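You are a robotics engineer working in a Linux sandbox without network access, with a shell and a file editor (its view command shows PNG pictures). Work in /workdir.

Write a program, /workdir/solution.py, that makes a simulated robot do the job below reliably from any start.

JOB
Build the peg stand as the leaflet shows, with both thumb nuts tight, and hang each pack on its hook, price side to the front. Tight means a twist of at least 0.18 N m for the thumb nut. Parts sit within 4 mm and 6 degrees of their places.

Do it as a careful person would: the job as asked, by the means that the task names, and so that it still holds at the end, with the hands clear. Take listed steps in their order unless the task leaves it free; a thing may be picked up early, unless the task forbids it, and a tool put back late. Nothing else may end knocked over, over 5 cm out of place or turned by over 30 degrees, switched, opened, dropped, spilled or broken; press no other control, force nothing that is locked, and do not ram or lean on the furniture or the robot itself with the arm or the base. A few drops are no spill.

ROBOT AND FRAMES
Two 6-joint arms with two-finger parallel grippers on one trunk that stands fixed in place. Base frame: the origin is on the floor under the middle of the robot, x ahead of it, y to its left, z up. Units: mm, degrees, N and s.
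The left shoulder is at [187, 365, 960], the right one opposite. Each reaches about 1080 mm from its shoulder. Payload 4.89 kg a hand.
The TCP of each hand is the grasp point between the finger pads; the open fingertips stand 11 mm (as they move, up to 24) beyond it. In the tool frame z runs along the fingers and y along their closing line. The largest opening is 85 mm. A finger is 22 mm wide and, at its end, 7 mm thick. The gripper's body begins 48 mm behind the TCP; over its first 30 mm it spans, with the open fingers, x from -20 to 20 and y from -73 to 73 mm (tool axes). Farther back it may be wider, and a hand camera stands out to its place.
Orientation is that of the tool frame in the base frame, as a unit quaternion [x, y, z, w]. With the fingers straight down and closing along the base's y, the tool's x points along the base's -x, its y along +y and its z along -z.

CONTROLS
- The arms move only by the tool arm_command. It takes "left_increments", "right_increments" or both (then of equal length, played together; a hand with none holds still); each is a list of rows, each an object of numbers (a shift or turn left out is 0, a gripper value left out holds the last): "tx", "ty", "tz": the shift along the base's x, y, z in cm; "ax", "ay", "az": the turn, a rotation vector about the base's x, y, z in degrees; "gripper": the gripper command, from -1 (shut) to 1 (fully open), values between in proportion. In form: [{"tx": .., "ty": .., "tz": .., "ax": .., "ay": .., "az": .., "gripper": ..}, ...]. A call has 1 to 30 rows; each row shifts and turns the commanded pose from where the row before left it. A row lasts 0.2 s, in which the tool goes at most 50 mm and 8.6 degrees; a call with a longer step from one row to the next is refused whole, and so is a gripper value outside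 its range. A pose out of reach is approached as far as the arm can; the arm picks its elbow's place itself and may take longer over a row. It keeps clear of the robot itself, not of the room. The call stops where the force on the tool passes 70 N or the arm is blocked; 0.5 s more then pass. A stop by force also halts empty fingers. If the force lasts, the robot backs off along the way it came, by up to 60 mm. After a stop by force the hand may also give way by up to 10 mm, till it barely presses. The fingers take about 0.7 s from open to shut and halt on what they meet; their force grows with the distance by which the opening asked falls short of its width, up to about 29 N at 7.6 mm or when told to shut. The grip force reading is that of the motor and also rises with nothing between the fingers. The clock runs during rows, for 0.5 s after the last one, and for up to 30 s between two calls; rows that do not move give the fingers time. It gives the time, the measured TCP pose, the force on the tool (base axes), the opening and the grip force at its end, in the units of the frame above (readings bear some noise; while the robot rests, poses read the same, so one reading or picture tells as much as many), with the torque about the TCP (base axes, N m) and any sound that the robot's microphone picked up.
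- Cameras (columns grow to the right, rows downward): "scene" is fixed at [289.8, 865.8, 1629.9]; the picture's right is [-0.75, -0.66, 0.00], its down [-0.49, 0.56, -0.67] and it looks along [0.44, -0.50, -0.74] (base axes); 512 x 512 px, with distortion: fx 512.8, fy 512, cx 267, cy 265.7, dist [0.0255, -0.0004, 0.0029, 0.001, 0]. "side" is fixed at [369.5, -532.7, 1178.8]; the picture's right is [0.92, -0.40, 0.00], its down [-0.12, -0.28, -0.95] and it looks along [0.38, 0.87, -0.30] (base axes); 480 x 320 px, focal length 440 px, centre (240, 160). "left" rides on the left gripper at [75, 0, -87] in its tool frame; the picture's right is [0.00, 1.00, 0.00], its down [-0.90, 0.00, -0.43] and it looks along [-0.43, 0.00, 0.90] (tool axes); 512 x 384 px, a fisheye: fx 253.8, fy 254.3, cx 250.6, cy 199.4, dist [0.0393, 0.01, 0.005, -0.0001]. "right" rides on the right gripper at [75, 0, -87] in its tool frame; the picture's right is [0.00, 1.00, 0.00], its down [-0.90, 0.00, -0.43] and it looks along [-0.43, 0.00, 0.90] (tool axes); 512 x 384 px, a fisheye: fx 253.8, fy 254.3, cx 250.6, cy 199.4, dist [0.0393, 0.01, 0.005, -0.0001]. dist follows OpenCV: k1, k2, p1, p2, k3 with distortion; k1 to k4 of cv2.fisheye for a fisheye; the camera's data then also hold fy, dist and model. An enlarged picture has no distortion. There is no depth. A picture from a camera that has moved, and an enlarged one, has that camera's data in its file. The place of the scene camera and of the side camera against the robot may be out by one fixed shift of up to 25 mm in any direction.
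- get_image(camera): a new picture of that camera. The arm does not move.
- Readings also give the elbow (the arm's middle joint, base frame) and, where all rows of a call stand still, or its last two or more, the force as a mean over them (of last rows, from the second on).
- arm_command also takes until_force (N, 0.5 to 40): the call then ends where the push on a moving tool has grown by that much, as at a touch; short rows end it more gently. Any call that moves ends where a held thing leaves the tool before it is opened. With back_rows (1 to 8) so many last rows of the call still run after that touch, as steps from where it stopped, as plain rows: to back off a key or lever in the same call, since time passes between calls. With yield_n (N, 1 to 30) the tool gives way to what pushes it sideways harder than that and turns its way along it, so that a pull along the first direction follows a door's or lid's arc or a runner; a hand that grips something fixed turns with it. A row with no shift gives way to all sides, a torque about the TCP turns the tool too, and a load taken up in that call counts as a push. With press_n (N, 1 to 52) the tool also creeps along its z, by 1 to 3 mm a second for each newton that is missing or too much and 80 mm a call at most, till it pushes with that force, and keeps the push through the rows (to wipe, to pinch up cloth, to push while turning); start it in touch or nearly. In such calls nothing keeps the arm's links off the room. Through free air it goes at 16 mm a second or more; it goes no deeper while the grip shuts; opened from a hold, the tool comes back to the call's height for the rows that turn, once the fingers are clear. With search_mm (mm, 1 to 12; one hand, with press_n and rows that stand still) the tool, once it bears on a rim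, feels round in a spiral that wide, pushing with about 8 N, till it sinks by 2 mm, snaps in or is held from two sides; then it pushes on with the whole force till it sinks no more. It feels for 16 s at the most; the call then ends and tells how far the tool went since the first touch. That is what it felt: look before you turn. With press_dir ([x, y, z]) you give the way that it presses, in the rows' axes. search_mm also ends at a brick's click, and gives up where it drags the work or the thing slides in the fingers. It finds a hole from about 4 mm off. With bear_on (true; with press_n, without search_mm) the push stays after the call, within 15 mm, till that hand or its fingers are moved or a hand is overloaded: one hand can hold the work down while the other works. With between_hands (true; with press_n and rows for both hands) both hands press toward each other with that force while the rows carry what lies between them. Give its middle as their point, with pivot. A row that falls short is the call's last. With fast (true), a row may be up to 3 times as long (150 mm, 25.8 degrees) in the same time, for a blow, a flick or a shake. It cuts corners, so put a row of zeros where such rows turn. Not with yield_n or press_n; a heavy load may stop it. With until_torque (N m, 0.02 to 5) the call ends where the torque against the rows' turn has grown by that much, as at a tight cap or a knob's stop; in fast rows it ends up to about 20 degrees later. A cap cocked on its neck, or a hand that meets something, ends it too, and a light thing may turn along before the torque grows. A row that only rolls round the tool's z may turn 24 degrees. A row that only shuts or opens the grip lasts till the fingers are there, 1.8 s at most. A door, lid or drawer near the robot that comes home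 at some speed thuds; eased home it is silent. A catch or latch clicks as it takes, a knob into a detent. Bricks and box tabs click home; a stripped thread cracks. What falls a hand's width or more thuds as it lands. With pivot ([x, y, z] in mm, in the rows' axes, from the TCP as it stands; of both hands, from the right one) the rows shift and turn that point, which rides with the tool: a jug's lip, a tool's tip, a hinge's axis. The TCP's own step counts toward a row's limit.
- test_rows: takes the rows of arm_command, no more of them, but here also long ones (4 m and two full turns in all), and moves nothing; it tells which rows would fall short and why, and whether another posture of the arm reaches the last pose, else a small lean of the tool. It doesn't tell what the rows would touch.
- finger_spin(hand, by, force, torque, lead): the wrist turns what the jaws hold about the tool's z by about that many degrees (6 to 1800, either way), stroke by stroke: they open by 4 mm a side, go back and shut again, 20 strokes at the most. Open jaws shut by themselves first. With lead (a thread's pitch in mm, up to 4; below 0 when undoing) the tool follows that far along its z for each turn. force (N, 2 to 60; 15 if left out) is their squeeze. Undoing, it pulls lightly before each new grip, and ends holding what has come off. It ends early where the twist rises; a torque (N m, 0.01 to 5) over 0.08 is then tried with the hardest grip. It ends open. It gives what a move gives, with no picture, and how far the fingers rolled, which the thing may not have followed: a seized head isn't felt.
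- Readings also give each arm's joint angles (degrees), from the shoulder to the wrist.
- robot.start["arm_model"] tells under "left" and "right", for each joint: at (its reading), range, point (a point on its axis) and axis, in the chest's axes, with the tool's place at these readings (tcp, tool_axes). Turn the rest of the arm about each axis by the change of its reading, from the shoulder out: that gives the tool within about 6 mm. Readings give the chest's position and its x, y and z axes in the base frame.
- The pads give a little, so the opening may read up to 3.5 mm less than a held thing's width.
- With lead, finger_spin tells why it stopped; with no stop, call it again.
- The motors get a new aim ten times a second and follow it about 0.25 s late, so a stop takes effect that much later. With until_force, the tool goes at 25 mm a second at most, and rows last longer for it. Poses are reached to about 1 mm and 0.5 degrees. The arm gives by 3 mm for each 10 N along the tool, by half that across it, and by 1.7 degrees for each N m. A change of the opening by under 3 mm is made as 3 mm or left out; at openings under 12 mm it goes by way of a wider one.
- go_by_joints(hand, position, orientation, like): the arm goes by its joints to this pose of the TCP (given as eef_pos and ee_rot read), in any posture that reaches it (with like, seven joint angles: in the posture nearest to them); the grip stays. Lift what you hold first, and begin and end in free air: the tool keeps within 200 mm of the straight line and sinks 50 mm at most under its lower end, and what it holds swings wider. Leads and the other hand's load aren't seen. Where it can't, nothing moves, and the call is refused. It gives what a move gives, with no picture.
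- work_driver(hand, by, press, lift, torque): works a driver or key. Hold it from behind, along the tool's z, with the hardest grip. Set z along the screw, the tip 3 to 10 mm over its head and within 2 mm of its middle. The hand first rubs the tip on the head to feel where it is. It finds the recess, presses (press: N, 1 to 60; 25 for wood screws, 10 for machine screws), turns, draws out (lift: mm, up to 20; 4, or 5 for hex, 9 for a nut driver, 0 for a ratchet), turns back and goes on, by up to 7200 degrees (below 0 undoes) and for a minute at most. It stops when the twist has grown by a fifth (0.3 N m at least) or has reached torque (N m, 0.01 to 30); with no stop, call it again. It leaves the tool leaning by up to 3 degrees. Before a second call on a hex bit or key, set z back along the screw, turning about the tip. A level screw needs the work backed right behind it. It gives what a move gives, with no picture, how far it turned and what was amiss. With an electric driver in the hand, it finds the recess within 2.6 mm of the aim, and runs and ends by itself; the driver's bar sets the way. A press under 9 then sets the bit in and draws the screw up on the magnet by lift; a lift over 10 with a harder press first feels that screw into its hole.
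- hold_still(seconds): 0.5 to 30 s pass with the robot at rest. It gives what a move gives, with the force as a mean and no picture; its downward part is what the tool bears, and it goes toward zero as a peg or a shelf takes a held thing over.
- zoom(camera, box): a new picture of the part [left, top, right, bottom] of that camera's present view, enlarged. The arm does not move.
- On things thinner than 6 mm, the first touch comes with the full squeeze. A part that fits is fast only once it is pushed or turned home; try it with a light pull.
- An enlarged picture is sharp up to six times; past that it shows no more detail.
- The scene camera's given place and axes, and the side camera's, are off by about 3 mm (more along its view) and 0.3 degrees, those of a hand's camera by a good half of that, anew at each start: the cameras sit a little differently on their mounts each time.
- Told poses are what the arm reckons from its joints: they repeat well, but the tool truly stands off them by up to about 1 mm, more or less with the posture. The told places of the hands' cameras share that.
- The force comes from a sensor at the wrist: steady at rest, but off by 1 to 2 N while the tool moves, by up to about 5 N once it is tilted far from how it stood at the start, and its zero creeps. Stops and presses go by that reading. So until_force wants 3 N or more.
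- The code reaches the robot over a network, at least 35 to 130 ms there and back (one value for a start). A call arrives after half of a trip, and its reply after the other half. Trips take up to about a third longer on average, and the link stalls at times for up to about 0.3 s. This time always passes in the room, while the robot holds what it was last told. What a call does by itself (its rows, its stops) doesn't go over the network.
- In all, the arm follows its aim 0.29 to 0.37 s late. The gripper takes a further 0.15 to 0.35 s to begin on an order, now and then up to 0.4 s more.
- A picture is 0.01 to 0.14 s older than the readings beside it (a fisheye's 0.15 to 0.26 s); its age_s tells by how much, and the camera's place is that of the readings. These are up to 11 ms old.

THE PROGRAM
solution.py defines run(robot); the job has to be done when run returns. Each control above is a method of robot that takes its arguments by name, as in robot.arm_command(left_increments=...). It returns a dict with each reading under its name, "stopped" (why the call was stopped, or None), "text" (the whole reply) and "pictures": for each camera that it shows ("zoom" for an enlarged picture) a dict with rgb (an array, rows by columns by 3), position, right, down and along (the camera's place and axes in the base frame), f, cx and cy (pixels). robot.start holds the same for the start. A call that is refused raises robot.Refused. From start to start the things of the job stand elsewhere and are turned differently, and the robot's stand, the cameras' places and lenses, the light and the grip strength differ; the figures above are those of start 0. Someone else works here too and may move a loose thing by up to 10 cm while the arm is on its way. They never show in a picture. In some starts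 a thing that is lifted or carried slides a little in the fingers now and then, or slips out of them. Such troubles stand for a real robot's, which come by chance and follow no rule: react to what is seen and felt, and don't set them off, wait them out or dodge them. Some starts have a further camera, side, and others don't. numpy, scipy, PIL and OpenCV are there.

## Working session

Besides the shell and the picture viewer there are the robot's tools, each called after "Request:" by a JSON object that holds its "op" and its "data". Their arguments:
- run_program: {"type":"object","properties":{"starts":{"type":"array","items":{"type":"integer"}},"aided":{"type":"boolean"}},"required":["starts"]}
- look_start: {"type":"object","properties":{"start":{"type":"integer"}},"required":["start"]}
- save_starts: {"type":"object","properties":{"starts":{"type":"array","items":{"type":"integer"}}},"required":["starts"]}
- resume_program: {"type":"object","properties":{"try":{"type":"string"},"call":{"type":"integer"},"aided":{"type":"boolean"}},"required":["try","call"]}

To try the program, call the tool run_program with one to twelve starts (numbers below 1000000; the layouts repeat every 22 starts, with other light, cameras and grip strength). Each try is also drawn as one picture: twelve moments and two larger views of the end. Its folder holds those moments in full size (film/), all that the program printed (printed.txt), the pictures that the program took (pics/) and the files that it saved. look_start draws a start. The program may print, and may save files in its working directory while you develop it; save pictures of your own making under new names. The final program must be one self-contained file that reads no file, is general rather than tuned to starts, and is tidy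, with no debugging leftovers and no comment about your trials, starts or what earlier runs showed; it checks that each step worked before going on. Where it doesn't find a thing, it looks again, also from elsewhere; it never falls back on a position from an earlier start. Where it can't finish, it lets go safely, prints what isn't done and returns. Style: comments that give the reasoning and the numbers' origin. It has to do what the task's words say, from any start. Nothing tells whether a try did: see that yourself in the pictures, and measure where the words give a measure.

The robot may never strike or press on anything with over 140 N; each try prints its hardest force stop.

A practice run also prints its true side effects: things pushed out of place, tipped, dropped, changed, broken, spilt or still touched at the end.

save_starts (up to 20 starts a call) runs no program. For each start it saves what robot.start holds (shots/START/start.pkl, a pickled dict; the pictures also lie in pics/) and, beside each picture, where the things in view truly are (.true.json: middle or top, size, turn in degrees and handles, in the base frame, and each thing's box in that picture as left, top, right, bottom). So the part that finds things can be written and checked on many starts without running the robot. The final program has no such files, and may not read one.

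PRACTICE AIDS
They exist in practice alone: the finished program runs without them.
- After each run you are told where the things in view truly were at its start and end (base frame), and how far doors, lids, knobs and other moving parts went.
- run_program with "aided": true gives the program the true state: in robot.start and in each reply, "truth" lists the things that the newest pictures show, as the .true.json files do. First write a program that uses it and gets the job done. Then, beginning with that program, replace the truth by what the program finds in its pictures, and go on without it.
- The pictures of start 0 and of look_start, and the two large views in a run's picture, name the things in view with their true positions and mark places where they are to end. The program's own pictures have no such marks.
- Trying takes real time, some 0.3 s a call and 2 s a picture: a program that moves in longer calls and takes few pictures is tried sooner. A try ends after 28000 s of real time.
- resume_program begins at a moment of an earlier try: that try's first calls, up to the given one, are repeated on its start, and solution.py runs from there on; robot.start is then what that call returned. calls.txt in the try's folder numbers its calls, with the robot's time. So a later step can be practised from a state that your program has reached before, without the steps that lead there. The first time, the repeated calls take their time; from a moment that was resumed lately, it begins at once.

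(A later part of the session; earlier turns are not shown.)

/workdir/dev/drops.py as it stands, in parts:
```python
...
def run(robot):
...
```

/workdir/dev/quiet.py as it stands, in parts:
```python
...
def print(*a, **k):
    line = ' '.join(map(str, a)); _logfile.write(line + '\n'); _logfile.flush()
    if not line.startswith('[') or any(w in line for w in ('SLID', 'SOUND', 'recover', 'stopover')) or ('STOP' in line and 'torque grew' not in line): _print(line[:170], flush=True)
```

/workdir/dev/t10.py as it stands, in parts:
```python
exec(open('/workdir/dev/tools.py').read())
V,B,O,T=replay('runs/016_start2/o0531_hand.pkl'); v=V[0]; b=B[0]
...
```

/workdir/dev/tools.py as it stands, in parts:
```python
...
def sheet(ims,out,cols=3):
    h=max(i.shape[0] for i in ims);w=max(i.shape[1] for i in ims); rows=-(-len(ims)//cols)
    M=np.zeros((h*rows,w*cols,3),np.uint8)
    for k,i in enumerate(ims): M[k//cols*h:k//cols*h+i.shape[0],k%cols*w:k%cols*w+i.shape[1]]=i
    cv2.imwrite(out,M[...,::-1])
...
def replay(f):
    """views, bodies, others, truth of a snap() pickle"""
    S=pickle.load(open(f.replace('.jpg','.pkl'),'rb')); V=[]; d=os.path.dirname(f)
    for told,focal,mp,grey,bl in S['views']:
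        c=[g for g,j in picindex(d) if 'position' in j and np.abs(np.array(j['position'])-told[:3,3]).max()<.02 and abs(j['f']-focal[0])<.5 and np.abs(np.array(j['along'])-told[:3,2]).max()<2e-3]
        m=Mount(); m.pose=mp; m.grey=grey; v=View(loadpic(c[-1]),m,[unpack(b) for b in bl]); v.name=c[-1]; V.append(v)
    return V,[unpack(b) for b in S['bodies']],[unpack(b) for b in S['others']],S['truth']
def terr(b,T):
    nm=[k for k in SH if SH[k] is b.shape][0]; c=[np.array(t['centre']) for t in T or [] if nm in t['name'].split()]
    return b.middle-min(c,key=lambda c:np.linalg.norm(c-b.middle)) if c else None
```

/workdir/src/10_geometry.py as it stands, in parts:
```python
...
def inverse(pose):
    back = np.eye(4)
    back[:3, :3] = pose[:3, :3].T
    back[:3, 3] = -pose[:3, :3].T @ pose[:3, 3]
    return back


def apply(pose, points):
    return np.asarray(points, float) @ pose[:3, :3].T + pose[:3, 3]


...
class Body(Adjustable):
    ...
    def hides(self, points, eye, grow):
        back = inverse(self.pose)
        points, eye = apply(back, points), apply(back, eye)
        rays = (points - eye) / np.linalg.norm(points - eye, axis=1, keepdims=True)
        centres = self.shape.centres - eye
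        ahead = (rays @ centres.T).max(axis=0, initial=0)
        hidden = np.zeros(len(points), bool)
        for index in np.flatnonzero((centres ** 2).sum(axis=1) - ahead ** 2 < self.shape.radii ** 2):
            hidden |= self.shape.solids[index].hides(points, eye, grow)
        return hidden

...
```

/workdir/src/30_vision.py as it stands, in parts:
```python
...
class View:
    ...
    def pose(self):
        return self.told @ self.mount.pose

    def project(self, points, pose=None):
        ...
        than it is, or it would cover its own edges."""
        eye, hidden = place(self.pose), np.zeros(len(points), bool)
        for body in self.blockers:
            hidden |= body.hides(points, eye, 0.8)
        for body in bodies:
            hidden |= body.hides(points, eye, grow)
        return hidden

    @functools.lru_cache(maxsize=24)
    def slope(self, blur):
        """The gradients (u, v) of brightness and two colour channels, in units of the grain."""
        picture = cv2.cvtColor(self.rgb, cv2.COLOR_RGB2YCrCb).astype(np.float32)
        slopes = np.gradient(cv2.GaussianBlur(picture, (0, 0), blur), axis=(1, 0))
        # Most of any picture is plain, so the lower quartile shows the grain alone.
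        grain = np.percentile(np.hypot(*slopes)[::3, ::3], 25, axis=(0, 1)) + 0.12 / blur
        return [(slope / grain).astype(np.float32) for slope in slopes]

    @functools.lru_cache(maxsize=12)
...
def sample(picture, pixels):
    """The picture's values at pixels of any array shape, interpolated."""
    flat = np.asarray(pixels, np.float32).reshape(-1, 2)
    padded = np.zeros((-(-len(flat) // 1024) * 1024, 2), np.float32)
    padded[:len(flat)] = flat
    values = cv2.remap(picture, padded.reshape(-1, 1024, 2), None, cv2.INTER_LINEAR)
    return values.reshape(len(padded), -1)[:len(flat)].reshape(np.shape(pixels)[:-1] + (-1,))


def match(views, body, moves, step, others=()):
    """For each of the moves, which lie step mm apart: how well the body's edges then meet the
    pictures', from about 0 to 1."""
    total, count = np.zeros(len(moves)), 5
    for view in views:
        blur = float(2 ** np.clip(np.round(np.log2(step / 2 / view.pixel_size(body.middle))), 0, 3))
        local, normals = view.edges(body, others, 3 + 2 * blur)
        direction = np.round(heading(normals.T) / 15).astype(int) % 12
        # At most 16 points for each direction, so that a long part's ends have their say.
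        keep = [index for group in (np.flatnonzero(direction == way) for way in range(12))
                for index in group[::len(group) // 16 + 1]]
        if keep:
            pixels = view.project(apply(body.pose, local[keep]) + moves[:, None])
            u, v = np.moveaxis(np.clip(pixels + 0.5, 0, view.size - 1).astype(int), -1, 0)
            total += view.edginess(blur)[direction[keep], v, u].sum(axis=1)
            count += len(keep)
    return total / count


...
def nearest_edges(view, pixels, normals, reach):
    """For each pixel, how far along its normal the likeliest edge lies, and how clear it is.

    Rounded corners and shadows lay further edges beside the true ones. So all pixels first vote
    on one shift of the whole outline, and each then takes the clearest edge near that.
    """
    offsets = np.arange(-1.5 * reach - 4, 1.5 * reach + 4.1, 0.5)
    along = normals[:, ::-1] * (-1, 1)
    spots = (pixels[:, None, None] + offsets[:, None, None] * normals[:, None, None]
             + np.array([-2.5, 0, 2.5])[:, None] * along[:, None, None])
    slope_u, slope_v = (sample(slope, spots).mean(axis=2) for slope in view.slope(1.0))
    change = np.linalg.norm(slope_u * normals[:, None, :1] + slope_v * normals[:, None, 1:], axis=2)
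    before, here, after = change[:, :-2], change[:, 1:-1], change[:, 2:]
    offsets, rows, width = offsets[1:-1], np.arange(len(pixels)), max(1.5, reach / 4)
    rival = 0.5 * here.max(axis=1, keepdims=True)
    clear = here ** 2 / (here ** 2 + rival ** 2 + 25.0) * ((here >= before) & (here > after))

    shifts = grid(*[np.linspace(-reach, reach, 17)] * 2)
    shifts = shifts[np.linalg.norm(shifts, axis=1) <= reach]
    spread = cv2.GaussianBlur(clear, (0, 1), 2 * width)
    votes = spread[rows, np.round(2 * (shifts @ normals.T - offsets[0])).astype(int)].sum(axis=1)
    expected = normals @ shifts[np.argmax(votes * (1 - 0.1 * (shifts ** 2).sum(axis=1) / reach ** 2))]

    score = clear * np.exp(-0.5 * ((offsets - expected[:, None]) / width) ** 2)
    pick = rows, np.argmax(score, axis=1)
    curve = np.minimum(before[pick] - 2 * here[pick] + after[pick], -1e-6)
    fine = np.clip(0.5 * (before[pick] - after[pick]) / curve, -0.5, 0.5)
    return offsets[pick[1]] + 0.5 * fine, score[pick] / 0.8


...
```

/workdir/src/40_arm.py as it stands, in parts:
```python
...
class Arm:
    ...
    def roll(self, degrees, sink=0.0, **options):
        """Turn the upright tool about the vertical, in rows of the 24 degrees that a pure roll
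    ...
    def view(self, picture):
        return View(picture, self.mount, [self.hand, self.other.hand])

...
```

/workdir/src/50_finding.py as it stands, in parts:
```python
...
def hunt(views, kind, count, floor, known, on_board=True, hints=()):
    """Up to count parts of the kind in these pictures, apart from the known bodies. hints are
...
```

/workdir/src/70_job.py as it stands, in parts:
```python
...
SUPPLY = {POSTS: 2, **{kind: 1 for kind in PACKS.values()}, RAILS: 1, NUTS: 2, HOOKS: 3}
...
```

Request:
{"op": "run_program", "data": {"starts": [22,24,25,26,27,29,30,31,32,33], "aided": true}}

```text
start 22: the program ran to its end; ended at 423 s after 181 calls; force stops 0; side effects: none; picture: runs/019_start22/film.png
truly, at the start (base frame, mm): stand post middle [710.0, 700.0, 854.0], turned -90.0 degrees; stand post middle [710.0, 610.0, 854.0], turned -90.0 degrees; notched rail middle [704.0, 438.0, 761.0], turned 93.0 degrees; display hook middle [861.0, 745.0, 781.0], turned -90.0 degrees; tea infuser pack middle [855.0, 68.0, 805.0], turned -90.0 degrees; display hook middle [861.0, 670.0, 781.0], turned -90.0 degrees; bottle stopper pack middle [855.0, -19.0, 805.0], turned -90.0 degrees; display hook middle [861.0, 595.0, 781.0], turned -90.0 degrees; oil pourer pack middle [855.0, 155.0, 805.0], turned -90.0 degrees; thumb nut middle [715.0, 130.0, 758.0], turned -90.0 degrees; thumb nut middle [715.0, 45.0, 758.0], turned -90.0 degrees; tea towel middle [773.0, -147.0, 780.0], its own corners [[745.0, -114.0, 745.0], [868.0, -192.0, 745.0], [837.0, -108.0, 745.0], [672.0, -121.0, 745.0]], 17% lying open; blue towel tub middle [790.0, -165.0, 767.0], turned -90.0 degrees; brown work board middle [795.0, 370.0, 764.0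], turned -90.0 degrees; stand foot middle [823.0, 370.0, 769.0], turned -90.0 degrees
truly, at the end (base frame, mm): stand post middle [766.0, 572.0, 854.0], turned -88.0 degrees; stand post middle [710.0, 610.0, 854.0], turned -90.0 degrees; notched rail middle [648.0, 369.0, 761.0], turned 92.0 degrees; display hook middle [861.0, 745.0, 781.0], turned -90.0 degrees; tea infuser pack middle [855.0, 68.0, 805.0], turned -90.0 degrees; display hook middle [761.0, 477.0, 759.0], turned -166.0 degrees; bottle stopper pack middle [787.0, 164.0, 780.0], turned -92.0 degrees; display hook middle [878.0, 388.0, 759.0], turned -29.0 degrees; oil pourer pack middle [855.0, 155.0, 805.0], turned -90.0 degrees; thumb nut middle [795.0, 405.0, 764.0], turned -79.0 degrees; thumb nut middle [814.0, 367.0, 764.0], turned 50.0 degrees; stand foot middle [822.0, 370.0, 769.0], turned -90.0 degrees; brown work board middle [795.0, 370.0, 764.0], turned -90.0 degrees; peg stand leaflet middle [1092.0, 426.0, 873.0], turned -92.0 degrees
[54 131s] SOUND heard: thud
[67 159s] SOUND heard: thud
[80 197s] SOUND heard: thud
[93 232s] SOUND heard: thud
[114 284s] recover [702.1 437.  839.3]r[123.6 130.4  -0.2] 25.90 False []
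rail[648,369,761]t0 hook[761,477,759]t90 pack[787,164,780]t87 hook[878,388,759]t90
nut[795,405,764]t0 nut[814,367,764]t180

start 24: the simulator could not run this start; take another

start 25: the program did not end by itself; ended at 112 s after 49 calls; force stops 0; side effects: none; picture: runs/019_start25/film.png
truly, at the start (base frame, mm): stand post middle [710.0, 700.0, 854.0], turned -90.0 degrees; stand post middle [710.0, 610.0, 854.0], turned -90.0 degrees; notched rail middle [671.0, 371.0, 761.0], turned -116.0 degrees; display hook middle [861.0, 745.0, 781.0], turned -90.0 degrees; tea infuser pack middle [855.0, 68.0, 805.0], turned -90.0 degrees; display hook middle [861.0, 670.0, 781.0], turned -90.0 degrees; bottle stopper pack middle [855.0, -19.0, 805.0], turned -90.0 degrees; display hook middle [861.0, 595.0, 781.0], turned -90.0 degrees; oil pourer pack middle [855.0, 155.0, 805.0], turned -90.0 degrees; thumb nut middle [715.0, 130.0, 758.0], turned -90.0 degrees; thumb nut middle [715.0, 45.0, 758.0], turned -90.0 degrees; tea towel middle [773.0, -147.0, 780.0], its own corners [[745.0, -114.0, 745.0], [868.0, -192.0, 745.0], [837.0, -108.0, 745.0], [672.0, -121.0, 745.0]], 17% lying open; blue towel tub middle [790.0, -165.0, 767.0], turned -90.0 degrees; brown work board middle [795.0, 370.0, 764.0], turned -90.0 degrees; stand foot middle [823.0, 370.0, 769.0], turned -90.0 degrees
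truly, at the end (base frame, mm): stand post middle [710.0, 700.0, 854.0], turned -90.0 degrees; stand post middle [710.0, 610.0, 854.0], turned -90.0 degrees; notched rail middle [671.0, 371.0, 761.0], turned -116.0 degrees; display hook middle [861.0, 745.0, 781.0], turned -90.0 degrees; tea infuser pack middle [855.0, 68.0, 805.0], turned -90.0 degrees; display hook middle [861.0, 670.0, 781.0], turned -90.0 degrees; bottle stopper pack middle [855.0, -19.0, 805.0], turned -90.0 degrees; display hook middle [861.0, 595.0, 781.0], turned -90.0 degrees; oil pourer pack middle [855.0, 155.0, 805.0], turned -90.0 degrees; thumb nut middle [715.0, 130.0, 758.0], turned -90.0 degrees; thumb nut middle [715.0, 45.0, 758.0], turned -90.0 degrees; brown work board middle [795.0, 370.0, 764.0], turned -90.0 degrees; stand foot middle [823.0, 370.0, 769.0], turned -90.0 degrees; tea towel middle [773.0, -147.0, 780.0], its own corners [[745.0, -114.0, 745.0], [868.0, -192.0, 745.0], [837.0, -108.0, 745.0], [672.0, -121.0, 745.0]], 17% lying open; blue towel tub middle [790.0, -165.0, 767.0], turned -90.0 degrees

start 26: the program ran to its end; ended at 419 s after 175 calls; force stops 0; side effects: none; picture: runs/019_start26/film.png
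truly, at the start (base frame, mm): stand post middle [710.0, 700.0, 854.0], turned -90.0 degrees; stand post middle [710.0, 610.0, 854.0], turned -90.0 degrees; notched rail middle [685.0, 370.0, 761.0], turned -90.0 degrees; display hook middle [861.0, 745.0, 781.0], turned -90.0 degrees; tea infuser pack middle [855.0, 68.0, 805.0], turned -90.0 degrees; display hook middle [861.0, 670.0, 781.0], turned -90.0 degrees; bottle stopper pack middle [855.0, -19.0, 805.0], turned -90.0 degrees; display hook middle [861.0, 595.0, 781.0], turned -90.0 degrees; oil pourer pack middle [855.0, 155.0, 805.0], turned -90.0 degrees; thumb nut middle [715.0, 130.0, 758.0], turned -90.0 degrees; thumb nut middle [715.0, 45.0, 758.0], turned -90.0 degrees; tea towel middle [773.0, -147.0, 780.0], its own corners [[745.0, -114.0, 745.0], [868.0, -192.0, 745.0], [837.0, -108.0, 745.0], [672.0, -121.0, 745.0]], 17% lying open; blue towel tub middle [790.0, -165.0, 767.0], turned -90.0 degrees
truly, at the end (base frame, mm): stand post middle [793.0, 495.0, 763.0], turned 21.0 degrees; stand post middle [710.0, 610.0, 854.0], turned -90.0 degrees; notched rail middle [749.0, 358.0, 766.0], turned -72.0 degrees; display hook middle [861.0, 745.0, 781.0], turned -90.0 degrees; tea infuser pack middle [819.0, 186.0, 772.0], turned -32.0 degrees; display hook middle [779.0, 390.0, 769.0], turned -92.0 degrees; bottle stopper pack middle [855.0, -19.0, 805.0], turned -90.0 degrees; display hook middle [861.0, 595.0, 781.0], turned -90.0 degrees; oil pourer pack middle [861.0, 155.0, 805.0], turned -90.0 degrees; thumb nut middle [745.0, 135.0, 758.0], turned -87.0 degrees; thumb nut middle [732.0, 43.0, 758.0], turned 113.0 degrees; tea towel middle [773.0, -147.0, 780.0], its own corners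 [[745.0, -114.0, 745.0], [868.0, -192.0, 745.0], [837.0, -108.0, 745.0], [672.0, -121.0, 745.0]], 17% lying open; blue towel tub middle [790.0, -165.0, 767.0], turned -90.0 degrees; stand foot middle [822.0, 370.0, 769.0], turned -90.0 degrees; brown work board middle [795.0, 370.0, 764.0], turned -90.0 degrees
[54 134s] SOUND heard: thud
[67 168s] SOUND heard: thud
[80 204s] SOUND heard: thud
post[793,495,763]t90 rail[749,358,766]t6 pack[819,186,772]t71 hook[779,390,769]t9
nut[745,135,758]t0 nut[732,43,758]t180

start 27: the program ran to its end; ended at 399 s after 175 calls; force stops 0; side effects: none; picture: runs/019_start27/film.png
truly, at the start (base frame, mm): stand post middle [710.0, 700.0, 854.0], turned -90.0 degrees; stand post middle [710.0, 610.0, 854.0], turned -90.0 degrees; notched rail middle [685.0, 370.0, 761.0], turned -90.0 degrees; display hook middle [861.0, 745.0, 781.0], turned -90.0 degrees; tea infuser pack middle [855.0, 68.0, 805.0], turned -90.0 degrees; display hook middle [861.0, 670.0, 781.0], turned -90.0 degrees; bottle stopper pack middle [855.0, -19.0, 805.0], turned -90.0 degrees; display hook middle [861.0, 595.0, 781.0], turned -90.0 degrees; oil pourer pack middle [855.0, 155.0, 805.0], turned -90.0 degrees; thumb nut middle [715.0, 130.0, 758.0], turned -90.0 degrees; thumb nut middle [724.0, 32.0, 758.0], turned 164.0 degrees; tea towel middle [773.0, -147.0, 780.0], its own corners [[745.0, -114.0, 745.0], [868.0, -192.0, 745.0], [837.0, -108.0, 745.0], [672.0, -121.0, 745.0]], 17% lying open; blue towel tub middle [790.0, -165.0, 767.0], turned -90.0 degrees
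truly, at the end (base frame, mm): stand post middle [851.0, 554.0, 757.0], turned -107.0 degrees; stand post middle [710.0, 610.0, 854.0], turned -90.0 degrees; notched rail middle [798.0, 366.0, 767.0], turned -100.0 degrees; display hook middle [861.0, 745.0, 781.0], turned -90.0 degrees; tea infuser pack middle [855.0, 68.0, 805.0], turned -90.0 degrees; display hook middle [742.0, 486.0, 767.0], turned -88.0 degrees; bottle stopper pack middle [772.0, 8.0, 760.0], turned -94.0 degrees; display hook middle [861.0, 595.0, 781.0], turned -90.0 degrees; oil pourer pack middle [861.0, 155.0, 805.0], turned -90.0 degrees; thumb nut middle [802.0, 156.0, 758.0], turned 24.0 degrees; thumb nut middle [707.0, 182.0, 758.0], turned -56.0 degrees; brown work board middle [795.0, 370.0, 764.0], turned -90.0 degrees; stand foot middle [823.0, 370.0, 769.0], turned -90.0 degrees; tea towel middle [773.0, -147.0, 780.0], its own corners [[745.0, -114.0, 745.0], [868.0, -192.0, 745.0], [837.0, -108.0, 745.0], [672.0, -121.0, 745.0]], 17% lying open; blue towel tub middle [790.0, -165.0, 767.0], turned -90.0 degrees; peg stand leaflet middle [1115.0, 298.0, 873.0], turned -83.0 degrees
[54 125s] SOUND heard: thud
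[67 154s] SOUND heard: thud
[84 198s] SOUND heard: thud
[110 265s] SOUND heard: thud
post[851,554,757]t90 rail[798,366,767]t0 hook[742,486,767]t14 pack[772,8,760]t90
nut[802,156,758]t180 nut[707,182,758]t180

start 29: the simulator could not run this start; take another

start 30: the simulator could not run this start; take another

start 31: the program ran to its end; ended at 442 s after 184 calls; force stops 0; side effects: none; picture: runs/019_start31/film.png
truly, at the start (base frame, mm): stand post middle [710.0, 700.0, 854.0], turned -90.0 degrees; stand post middle [710.0, 610.0, 854.0], turned -90.0 degrees; notched rail middle [647.0, 400.0, 761.0], turned 85.0 degrees; display hook middle [861.0, 745.0, 781.0], turned -90.0 degrees; tea infuser pack middle [855.0, 68.0, 805.0], turned -90.0 degrees; display hook middle [861.0, 670.0, 781.0], turned -90.0 degrees; bottle stopper pack middle [855.0, -19.0, 805.0], turned -90.0 degrees; display hook middle [861.0, 595.0, 781.0], turned -90.0 degrees; oil pourer pack middle [855.0, 155.0, 805.0], turned -90.0 degrees; thumb nut middle [703.0, 120.0, 758.0], turned -170.0 degrees; thumb nut middle [715.0, 45.0, 758.0], turned -90.0 degrees; tea towel middle [773.0, -147.0, 780.0], its own corners [[745.0, -114.0, 745.0], [868.0, -192.0, 745.0], [837.0, -108.0, 745.0], [672.0, -121.0, 745.0]], 17% lying open; brown work board middle [795.0, 370.0, 764.0], turned -90.0 degrees; stand foot middle [823.0, 370.0, 769.0], turned -90.0 degrees; blue towel tub middle [790.0, -165.0, 767.0], turned -90.0 degrees
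truly, at the end (base frame, mm): stand post middle [750.0, 514.0, 854.0], turned -77.0 degrees; stand post middle [710.0, 610.0, 854.0], turned -90.0 degrees; notched rail middle [844.0, 341.0, 765.0], turned 81.0 degrees; display hook middle [861.0, 745.0, 781.0], turned -90.0 degrees; tea infuser pack middle [855.0, 68.0, 805.0], turned -90.0 degrees; display hook middle [848.0, 442.0, 795.0], turned -91.0 degrees; bottle stopper pack middle [855.0, -19.0, 805.0], turned -90.0 degrees; display hook middle [811.0, 471.0, 794.0], turned -110.0 degrees; oil pourer pack middle [890.0, 140.0, 765.0], turned -110.0 degrees; thumb nut middle [778.0, 202.0, 758.0], turned -145.0 degrees; thumb nut middle [818.0, 89.0, 758.0], turned 31.0 degrees; tea towel middle [773.0, -147.0, 780.0], its own corners [[745.0, -114.0, 745.0], [868.0, -192.0, 745.0], [837.0, -108.0, 745.0], [672.0, -121.0, 745.0]], 17% lying open; stand foot middle [822.0, 370.0, 769.0], turned -90.0 degrees; blue towel tub middle [790.0, -165.0, 767.0], turned -90.0 degrees; brown work board middle [795.0, 370.0, 764.0], turned -90.0 degrees; peg stand leaflet middle [1100.0, 354.0, 873.0], turned -90.0 degrees
[54 132s] SOUND heard: thud
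[67 167s] SOUND heard: thud
[80 203s] SOUND heard: thud
[93 237s] SOUND heard: thud
rail[844,341,765]t106 hook[848,442,795]t105 hook[811,471,794]t90 pack[890,140,765]t103
nut[778,202,758]t0 nut[818,89,758]t180

start 32: the program ran to its end; ended at 436 s after 184 calls; force stops 0; side effects: none; picture: runs/019_start32/film.png
truly, at the start (base frame, mm): stand post middle [710.0, 700.0, 854.0], turned -90.0 degrees; stand post middle [710.0, 610.0, 854.0], turned -90.0 degrees; notched rail middle [656.0, 519.0, 761.0], turned -99.0 degrees; display hook middle [861.0, 745.0, 781.0], turned -90.0 degrees; tea infuser pack middle [855.0, 68.0, 805.0], turned -90.0 degrees; display hook middle [861.0, 670.0, 781.0], turned -90.0 degrees; bottle stopper pack middle [855.0, -19.0, 805.0], turned -90.0 degrees; display hook middle [861.0, 595.0, 781.0], turned -90.0 degrees; oil pourer pack middle [855.0, 155.0, 805.0], turned -90.0 degrees; thumb nut middle [715.0, 130.0, 758.0], turned -90.0 degrees; thumb nut middle [696.0, 40.0, 758.0], turned -115.0 degrees; tea towel middle [773.0, -147.0, 780.0], its own corners [[745.0, -114.0, 745.0], [868.0, -192.0, 745.0], [837.0, -108.0, 745.0], [672.0, -121.0, 745.0]], 17% lying open; blue towel tub middle [790.0, -165.0, 767.0], turned -90.0 degrees
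truly, at the end (base frame, mm): stand post middle [732.0, 580.0, 854.0], turned -103.0 degrees; stand post middle [710.0, 610.0, 854.0], turned -90.0 degrees; notched rail middle [704.0, 389.0, 760.0], turned -106.0 degrees; display hook middle [861.0, 745.0, 781.0], turned -90.0 degrees; tea infuser pack middle [855.0, 68.0, 805.0], turned -90.0 degrees; display hook middle [689.0, 455.0, 758.0], turned 148.0 degrees; bottle stopper pack middle [731.0, 242.0, 761.0], turned -99.0 degrees; display hook middle [718.0, 432.0, 764.0], turned -91.0 degrees; oil pourer pack middle [855.0, 155.0, 805.0], turned -90.0 degrees; thumb nut middle [797.0, 146.0, 758.0], turned -77.0 degrees; thumb nut middle [780.0, 60.0, 758.0], turned -131.0 degrees; tea towel middle [773.0, -147.0, 780.0], its own corners [[745.0, -114.0, 745.0], [868.0, -192.0, 745.0], [837.0, -108.0, 745.0], [672.0, -121.0, 745.0]], 17% lying open; blue towel tub middle [790.0, -165.0, 767.0], turned -90.0 degrees; stand foot middle [823.0, 370.0, 769.0], turned -90.0 degrees; brown work board middle [795.0, 370.0, 764.0], turned -90.0 degrees; peg stand leaflet middle [1103.0, 295.0, 873.0], turned -84.0 degrees
[54 130s] SOUND heard: thud
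[80 198s] SOUND heard: thud
[93 233s] SOUND heard: thud
[119 302s] SOUND heard: thud
rail[704,389,760]t95 hook[689,455,758]t162 pack[731,242,761]t102 hook[718,432,764]t8
nut[797,146,758]t0 nut[780,60,758]t0

start 33: the program ran to its end; ended at 450 s after 184 calls; force stops 0; side effects: none; picture: runs/019_start33/film.png
truly, at the start (base frame, mm): stand post middle [710.0, 700.0, 854.0], turned -90.0 degrees; stand post middle [710.0, 610.0, 854.0], turned -90.0 degrees; notched rail middle [733.0, 354.0, 761.0], turned 92.0 degrees; display hook middle [861.0, 745.0, 781.0], turned -90.0 degrees; tea infuser pack middle [855.0, 68.0, 805.0], turned -90.0 degrees; display hook middle [861.0, 670.0, 781.0], turned -90.0 degrees; bottle stopper pack middle [855.0, -19.0, 805.0], turned -90.0 degrees; display hook middle [861.0, 595.0, 781.0], turned -90.0 degrees; oil pourer pack middle [855.0, 155.0, 805.0], turned -90.0 degrees; thumb nut middle [708.0, 147.0, 758.0], turned 108.0 degrees; thumb nut middle [715.0, 45.0, 758.0], turned -90.0 degrees; tea towel middle [773.0, -147.0, 780.0], its own corners [[745.0, -114.0, 745.0], [868.0, -192.0, 745.0], [837.0, -108.0, 745.0], [672.0, -121.0, 745.0]], 17% lying open; brown work board middle [795.0, 370.0, 764.0], turned -90.0 degrees; blue towel tub middle [790.0, -165.0, 767.0], turned -90.0 degrees; stand foot middle [823.0, 370.0, 769.0], turned -90.0 degrees
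truly, at the end (base frame, mm): stand post middle [745.0, 488.0, 854.0], turned -74.0 degrees; stand post middle [710.0, 610.0, 854.0], turned -90.0 degrees; notched rail middle [752.0, 400.0, 767.0], turned 111.0 degrees; display hook middle [861.0, 745.0, 781.0], turned -90.0 degrees; tea infuser pack middle [828.0, 224.0, 780.0], turned -14.0 degrees; display hook middle [839.0, 442.0, 794.0], turned -76.0 degrees; bottle stopper pack middle [855.0, -19.0, 805.0], turned -90.0 degrees; display hook middle [784.0, 288.0, 761.0], turned 83.0 degrees; oil pourer pack middle [860.0, 155.0, 805.0], turned -90.0 degrees; thumb nut middle [709.0, 319.0, 758.0], turned 68.0 degrees; thumb nut middle [795.0, 207.0, 761.0], turned 39.0 degrees; stand foot middle [822.0, 370.0, 769.0], turned -90.0 degrees; brown work board middle [795.0, 370.0, 764.0], turned -90.0 degrees; peg stand leaflet middle [1098.0, 347.0, 873.0], turned -89.0 degrees; tea towel middle [773.0, -147.0, 780.0], its own corners [[745.0, -114.0, 745.0], [868.0, -192.0, 745.0], [837.0, -108.0, 745.0], [672.0, -121.0, 745.0]], 17% lying open; blue towel tub middle [790.0, -165.0, 767.0], turned -90.0 degrees
[67 171s] SOUND heard: thud
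[93 245s] SOUND heard: thud
[119 313s] SOUND heard: thud
rail[752,400,767]t6 pack[828,224,780]t83 hook[839,442,794]t90 hook[784,288,761]t74
nut[709,319,758]t180 nut[795,207,761]t165
```

```bash
cd /workdir; ls runs | grep 019; cat runs/019_start25/printed.txt | tail; tail -3 runs/019_start25/log.txt | cut -c1-200; tail -3 runs/019_start25/calls.txt; ls runs/019_start25 runs/019_start24 2>/dev/null | head -20; free -m; cat /sys/fs/cgroup/memory.max /sys/fs/cgroup/memory.peak /sys/fs/cgroup/memory.events 2>/dev/null; grep -h -E "trouble|STOP" runs/019_*/log.txt | cut -c1-160; grep -h "stock hook" runs/019_*/log.txt | cut -c1-220
```

```text
019_start22
019_start24
019_start25
019_start26
019_start27
019_start29
019_start30
019_start31
019_start32
019_start33
[16 22s] stock hook [862.2 667.4 776.8] s0.62 err[ 1.2 -2.6 -4.2]; [861.4 593.3 781.6] s0.58 err[ 0.4 -1.7  0.6]; [860.6 743.6 782.1] s0.49 err[-0.4 -1.4  1.1];
[42 97s] calibrated 13 [859.7 370.2 749.1]r[-0.  0.  0.] 0.66 [ 0.8 -1.5 -5.8]r[-0.2  0.2  0. ]
[48 110s] hover 0.49 [715.2 130.  757.1] s0.59 err[0.2 0.  0.1]
47 110.1 s arm_command
48 110.1 s zoom
49 112.2 s arm_command
runs/019_start24:
log.txt
o0042_survey.jpg
o0042_survey.pkl
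pics
printed.txt
solution.py

runs/019_start25:
calls.txt
film
film.png
log.txt
o0042_survey.jpg
o0042_survey.pkl
o0048_hover.jpg
o0048_hover.pkl
pics
printed.txt
solution.py
               total        used        free      shared  buff/cache   available
Mem:            3984         360        3545          13         301        3624
Swap:              0           0           0
[113 282s] trouble rail the rail is no longer where it was
[16 22s] stock hook [862.1 670.4 776. ] s0.67 err[ 1.1  0.4 -5. ]; [860.6 594.9 781. ] s0.59 err[-0.4 -0.1 -0. ]; [861.4 745.1 780.4] s0.49 err[ 0.4  0.1 -0.6];
[16 24s] stock hook [861.3 670.5 779.9] s0.60 err[ 0.3  0.5 -1.1]; [861.5 595.1 781.6] s0.53 err[0.5 0.1 0.6]; [860.6 744.5 783.5] s0.44 err[-0.4 -0.5  2.5];
[16 22s] stock hook [862.2 667.4 776.8] s0.62 err[ 1.2 -2.6 -4.2]; [861.4 593.3 781.6] s0.58 err[ 0.4 -1.7  0.6]; [860.6 743.6 782.1] s0.49 err[-0.4 -1.4  1.1];
[16 23s] stock hook [860.8 670.6 778.5] s0.62 err[-0.2  0.6 -2.5]; [849.  668.6 804. ] s0.50 err[-12.   -1.4  23. ]; [860.5 595.5 781.4] s0.55 err[-0.5  0.5  0.4];
[16 23s] stock hook [863.7 666.6 777.5] s0.63 err[ 2.7 -3.4 -3.5]; [851.5 664.2 803.8] s0.53 err[-9.5 -5.8 22.8]; [862.3 591.  782.3] s0.50 err[ 1.3 -4.   1.3];
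[16 24s] stock hook [862.  670.5 775.2] s0.60 err[ 1.   0.5 -5.8]; [859.7 594.5 781. ] s0.51 err[-1.3 -0.5  0. ]; [858.5 740.7 793.9] s0.39 err[-2.5 -4.3 12.9];
[16 24s] stock hook [859.8 669.6 779.5] s0.69 err[-1.2 -0.4 -1.5]; [859.1 594.3 782.5] s0.60 err[-1.9 -0.7  1.5]; [860.5 745.5 779.6] s0.51 err[-0.5  0.5 -1.4];
[16 21s] stock hook [862.5 669.9 779.2] s0.67 err[ 1.5 -0.1 -1.8]; [862.  594.2 781.7] s0.56 err[ 1.  -0.8  0.7]; [862.7 745.  780.6] s0.47 err[ 1.7  0.  -0.4];
[16 23s] stock hook [860.1 668.4 774.3] s0.70 err[-0.9 -1.6 -6.7]; [858.4 593.  778.4] s0.62 err[-2.6 -2.  -2.6]; [858.  743.  779.5] s0.51 err[-3.  -2.  -1.5];
[16 23s] stock hook [862.4 669.9 775.2] s0.66 err[ 1.4 -0.1 -5.8]; [860.6 594.7 780. ] s0.57 err[-0.4 -0.3 -1. ]; [861.1 744.4 779.8] s0.50 err[ 0.1 -0.6 -1.2];
```

```bash
cd /workdir && python3 - <<'E'
import glob,cv2,numpy as np,pickle
exec(open('dev/tools.py').read())
ims=[]
for d in sorted(glob.glob('runs/019_start*')):
    for f in sorted(glob.glob(d+'/o*_fallen.pkl')):
        V,B,O,T=replay(f)
        if not V: print('none',f); continue
        im=cv2.resize((255*(V[0].rgb/255.)**.65).astype(np.uint8),(220,220),interpolation=cv2.INTER_AREA)
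        cv2.putText(im,d[-2:]+' '+f.split('/o')[1][:4],(2,12),0,.45,(255,255,0),1)
        ims.append(im)
print(len(ims)); sheet(ims,'/tmp/a.png',7)
E
```

```text
36
```

View /tmp/a.png

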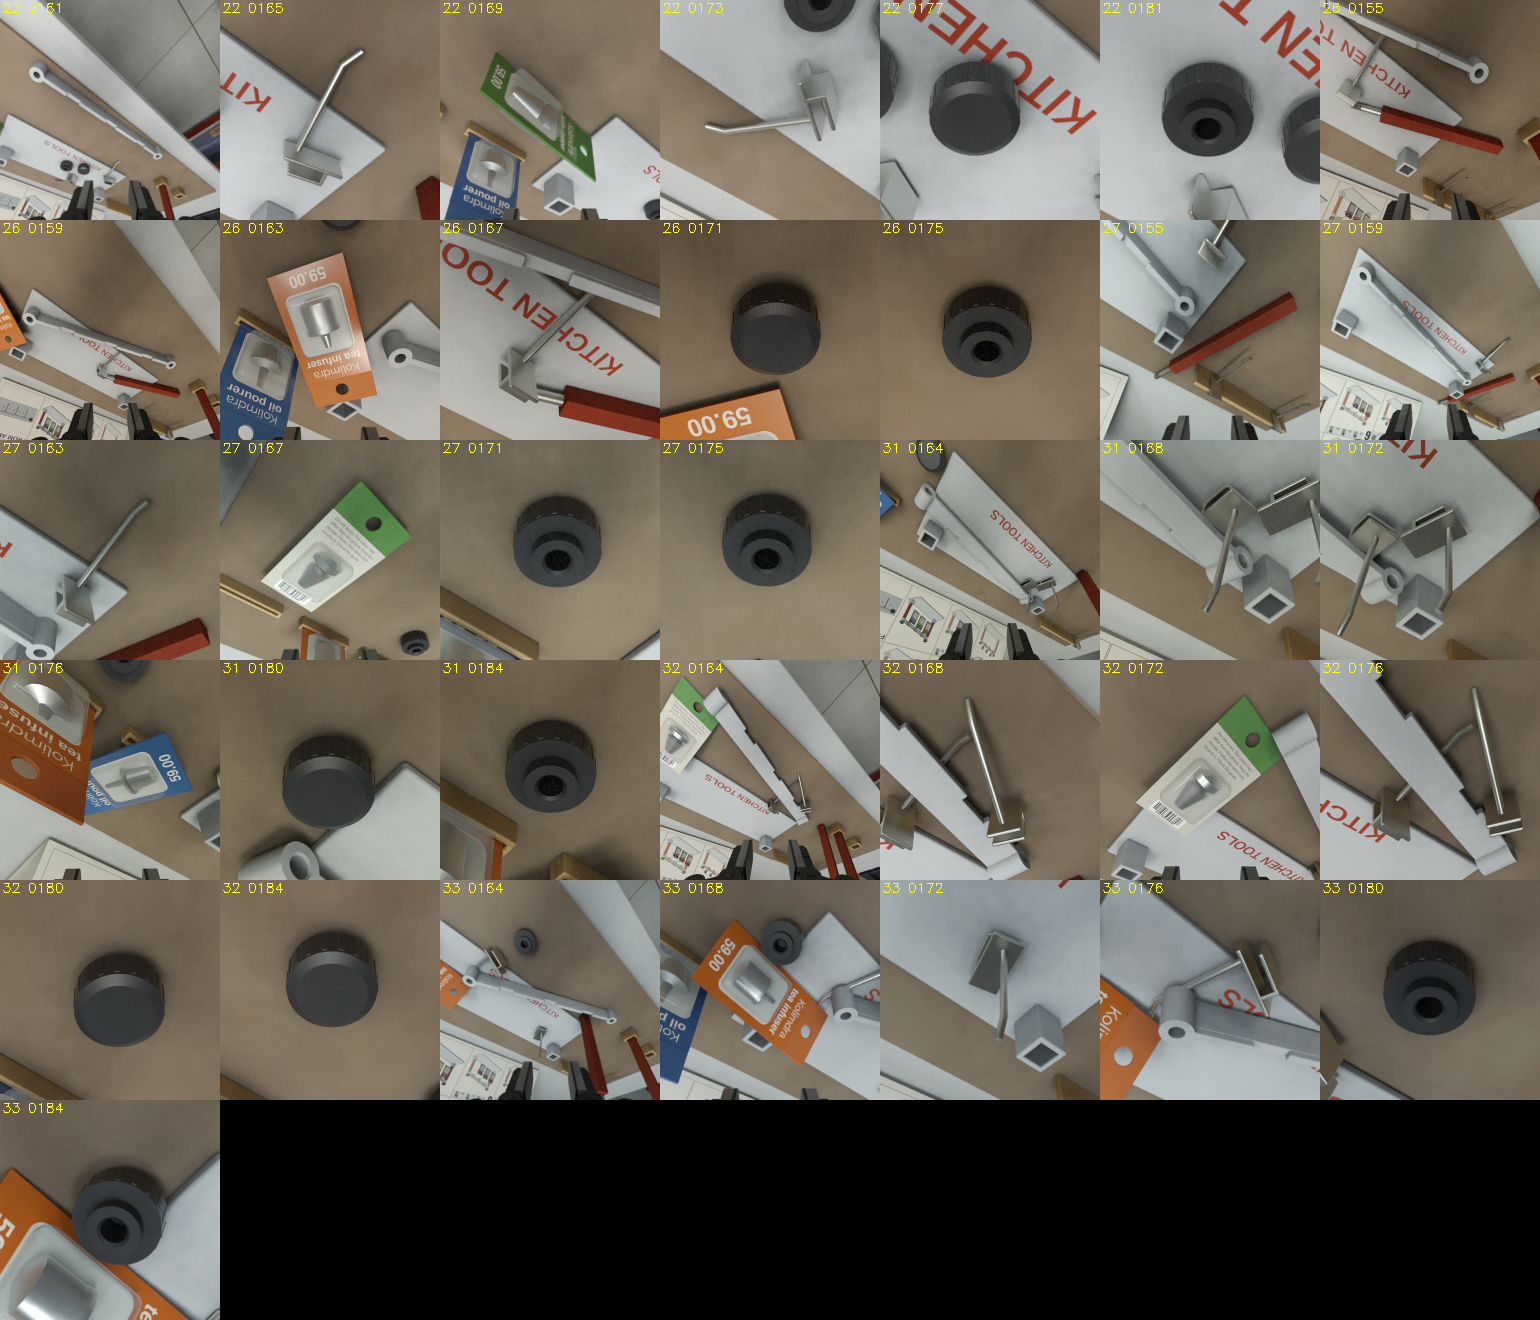

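```bash
cd /workdir && dmesg 2>/dev/null | tail -5; cat > /tmp/m.py <<'E'
exec(open('/workdir/dev/tools.py').read())
import resource,time
rss=lambda: resource.getrusage(resource.RUSAGE_SELF).ru_maxrss//1024
print('imports',rss())
V,B,O,T=replay('/workdir/runs/019_start26/o0042_survey.pkl')
known=B[:]
for k,n in SUPPLY.items():
    t=time.time(); f=hunt(V,k,n,749,known); known+=f; print(k.name,len(f),round(time.time()-t,1),rss())
E
python3 /tmp/m.py
```

```text
imports 80
post 2 3.5 278
orange pack 1 3.4 350
green pack 1 2.4 350
blue pack 1 5.1 362
rail 1 12.4 387
thumb nut 2 0.8 387
hook 3 15.4 387
```

```bash
cd /workdir && cat > /tmp/m.py <<'E'
exec(open('/workdir/dev/tools.py').read())
import cProfile,pstats
V,B,O,T=replay('/workdir/runs/019_start26/o0042_survey.pkl')
known=B[:]
def go():
    for k,n in SUPPLY.items(): known.extend(hunt(V,k,n,749,known))
cProfile.run('go()','/tmp/p'); pstats.Stats('/tmp/p').sort_stats('tottime').print_stats(14)
E
python3 /tmp/m.py | tail -20 | cut -c1-130
```

```text
   Ordered by: internal time
   List reduced from 261 to 14 due to restriction <14>

   ncalls  tottime  percall  cumtime  percall filename:lineno(function)
   680239    6.268    0.000    6.268    0.000 {method 'reduce' of 'numpy.ufunc' objects}
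   666692    4.981    0.000    5.257    0.000 src:50(apply)
    13392    3.761    0.000   34.831    0.003 src:504(match)
   103216    3.632    0.000    7.500    0.000 src:105(hides)
    83638    2.734    0.000    5.679    0.000 src:399(project)
    65520    2.100    0.000   13.372    0.000 src:241(hides)
     2994    1.801    0.001    6.247    0.002 src:539(nearest_edges)
   183719    1.471    0.000    2.339    0.000 src:43(inverse)
    43895    1.300    0.000    2.997    0.000 src:165(points_along)
    17074    1.129    0.000   24.393    0.001 src:468(edges)
    15357    0.970    0.000    6.163    0.000 src:195(edge_points)
       12    0.909    0.076    1.393    0.116 src:442(edginess)
```

```bash
cd /workdir && cp -r src /tmp/src_018 && python3 - <<'E'
import re
p='src/30_vision.py'; s=open(p).read()
old=s[s.index("    @functools.lru_cache(maxsize=24)\n    def slope"):s.index("    @functools.lru_cache(maxsize=24)\n    def mask")]
new='''    @functools.lru_cache(maxsize=16)
    def smooth(self, blur):
        """Brightness and two colour channels, scaled so that the grain has a slope of 1."""
        picture = cv2.cvtColor(self.rgb, cv2.COLOR_RGB2YCrCb).astype(np.float32)
        picture = cv2.GaussianBlur(picture, (0, 0), blur)
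        slopes = np.hypot(*np.gradient(picture, axis=(0, 1)))[::3, ::3]
        # Most of any picture is plain, so the lower quartile shows the grain alone.
        return picture / np.float32(np.percentile(slopes, 25, axis=(0, 1)) + 0.12 / blur)

    @functools.lru_cache(maxsize=18)
    def edginess(self, blur):
        """For 12 directions, from -100 to 100: how surely an edge runs across it at each pixel.

        Six times the grain counts half, so a faint edge counts and a glaring one does not outvote
        the rest. Print and clutter change both along and across, and so cancel.
        """
        v, u = np.gradient(self.smooth(blur), axis=(0, 1))
        uu, uv, vv = (np.einsum("ijk,ijk->ij", *pair) for pair in ((u, u), (u, v), (v, v)))
        sure = np.zeros((12, *uu.shape), np.int8)
        for index, angle in enumerate(np.radians(np.arange(12) * 15, dtype=np.float32)):
            power = np.cos(angle) ** 2 * uu + np.sin(2 * angle) * uv + np.sin(angle) ** 2 * vv
            sure[index, 1:-1, 1:-1] = (100 * power / (power + 36))[1:-1, 1:-1]
        return sure - np.roll(sure, 6, axis=0)

'''
s=s.replace(old,new)
s=s.replace('''            pixels = view.project(apply(body.pose, local[keep]) + moves[:, None])
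            u, v = np.moveaxis(np.clip(pixels + 0.5, 0, view.size - 1).astype(int), -1, 0)
            total += view.edginess(blur)[direction[keep], v, u].sum(axis=1)
            count += len(keep)
    return total / count
''','''            points = np.float32(apply(inverse(view.pose) @ body.pose, local[keep]))
            x, y, z = np.float32(moves @ view.pose[:3, :3]).T[:, :, None] + points.T[:, None]
            u, v = (np.clip(aside / z * float(focal) + float(centre + 0.5), 0, size - 1).astype(int)
                    for aside, focal, centre, size in zip((x, y), view.focal, view.centre, view.size))
            total += view.edginess(blur)[direction[keep], v, u].sum(axis=1)
            count += len(keep)
    return total / count / 100
''')
s=s.replace('''    """For each of the moves, which lie step mm apart: how well the body's edges then meet the
    pictures', from about 0 to 1."""''','''    """For each of the moves, which lie step mm apart: how well the body's edges then meet those
    of some enlarged pictures, from about 0 to 1."""''')
s=s.replace('''    offsets = np.arange(-1.5 * reach - 4, 1.5 * reach + 4.1, 0.5)
''','''    offsets = np.arange(-1.5 * reach - 5, 1.5 * reach + 5.1, 0.5)
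''')
s=s.replace('''    slope_u, slope_v = (sample(slope, spots).mean(axis=2) for slope in view.slope(1.0))
    change = np.linalg.norm(slope_u * normals[:, None, :1] + slope_v * normals[:, None, 1:], axis=2)
    before, here, after = change[:, :-2], change[:, 1:-1], change[:, 2:]
    offsets, rows, width = offsets[1:-1], np.arange(len(pixels)), max(1.5, reach / 4)
''','''    profiles = sample(view.smooth(1.0), spots).mean(axis=2)
    change = np.linalg.norm(profiles[:, 4:] - profiles[:, :-4], axis=2) / 2
    before, here, after = change[:, :-2], change[:, 1:-1], change[:, 2:]
    offsets, rows, width = offsets[3:-3], np.arange(len(pixels)), max(1.5, reach / 4)
''')
s=s.replace("values = cv2.remap(picture, padded.reshape(-1, 1024, 2), None, cv2.INTER_LINEAR)","values = cv2.remap(picture, padded.reshape(-1, 1024, 2), None, cv2.INTER_LINEAR,\n                       borderMode=cv2.BORDER_REPLICATE)")
open(p,'w').write(s)
p='src/10_geometry.py'; s=open(p).read()
s=s.replace('''        back = inverse(self.pose)
        points, eye = apply(back, points), apply(back, eye)
        rays''','''        back = inverse(self.pose)
        points, eye = apply(back, points), apply(back, eye)
        rays''')
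open(p,'w').write(s)
E
cat > /tmp/m.py <<'E'
exec(open('/workdir/dev/tools.py').read())
import resource,time
rss=lambda: resource.getrusage(resource.RUSAGE_SELF).ru_maxrss//1024
V,B,O,T=replay('/workdir/runs/019_start26/o0042_survey.pkl')
known=B[:]
for k,n in SUPPLY.items():
    t=time.time(); f=hunt(V,k,n,749,known); known+=f; print(k.name,[(terr(b,T),round(b.support,2)) for b in f],round(time.time()-t,1),rss())
E
python3 /tmp/m.py
```

```text
post [(array([-0.71, -0.39,  0.79]), np.float64(0.66)), (array([-1.16,  0.29,  1.42]), np.float64(0.64))] 2.6 161
orange pack [(array([-0.66, -0.5 ,  4.78]), np.float64(0.79))] 2.6 179
green pack [(array([-0.5 , -0.28,  0.19]), np.float64(0.78))] 2.2 185
blue pack [(array([ 0.05, -0.56,  0.7 ]), np.float64(0.79))] 3.6 197
rail [(array([-0.21, -0.43,  1.62]), np.float64(0.83))] 9.1 201
thumb nut [(array([-0.24, -0.52,  0.28]), np.float64(0.71)), (array([-0.23, -0.5 ,  0.03]), np.float64(0.71))] 0.8 201
hook [(array([ 1.44, -0.51, -1.25]), np.float64(0.61)), (array([-11.24,  -2.39,  25.36]), np.float64(0.48)), (array([ 0.52, -0.61,  2.45]), np.float64(0.55))] 14.6 201
```

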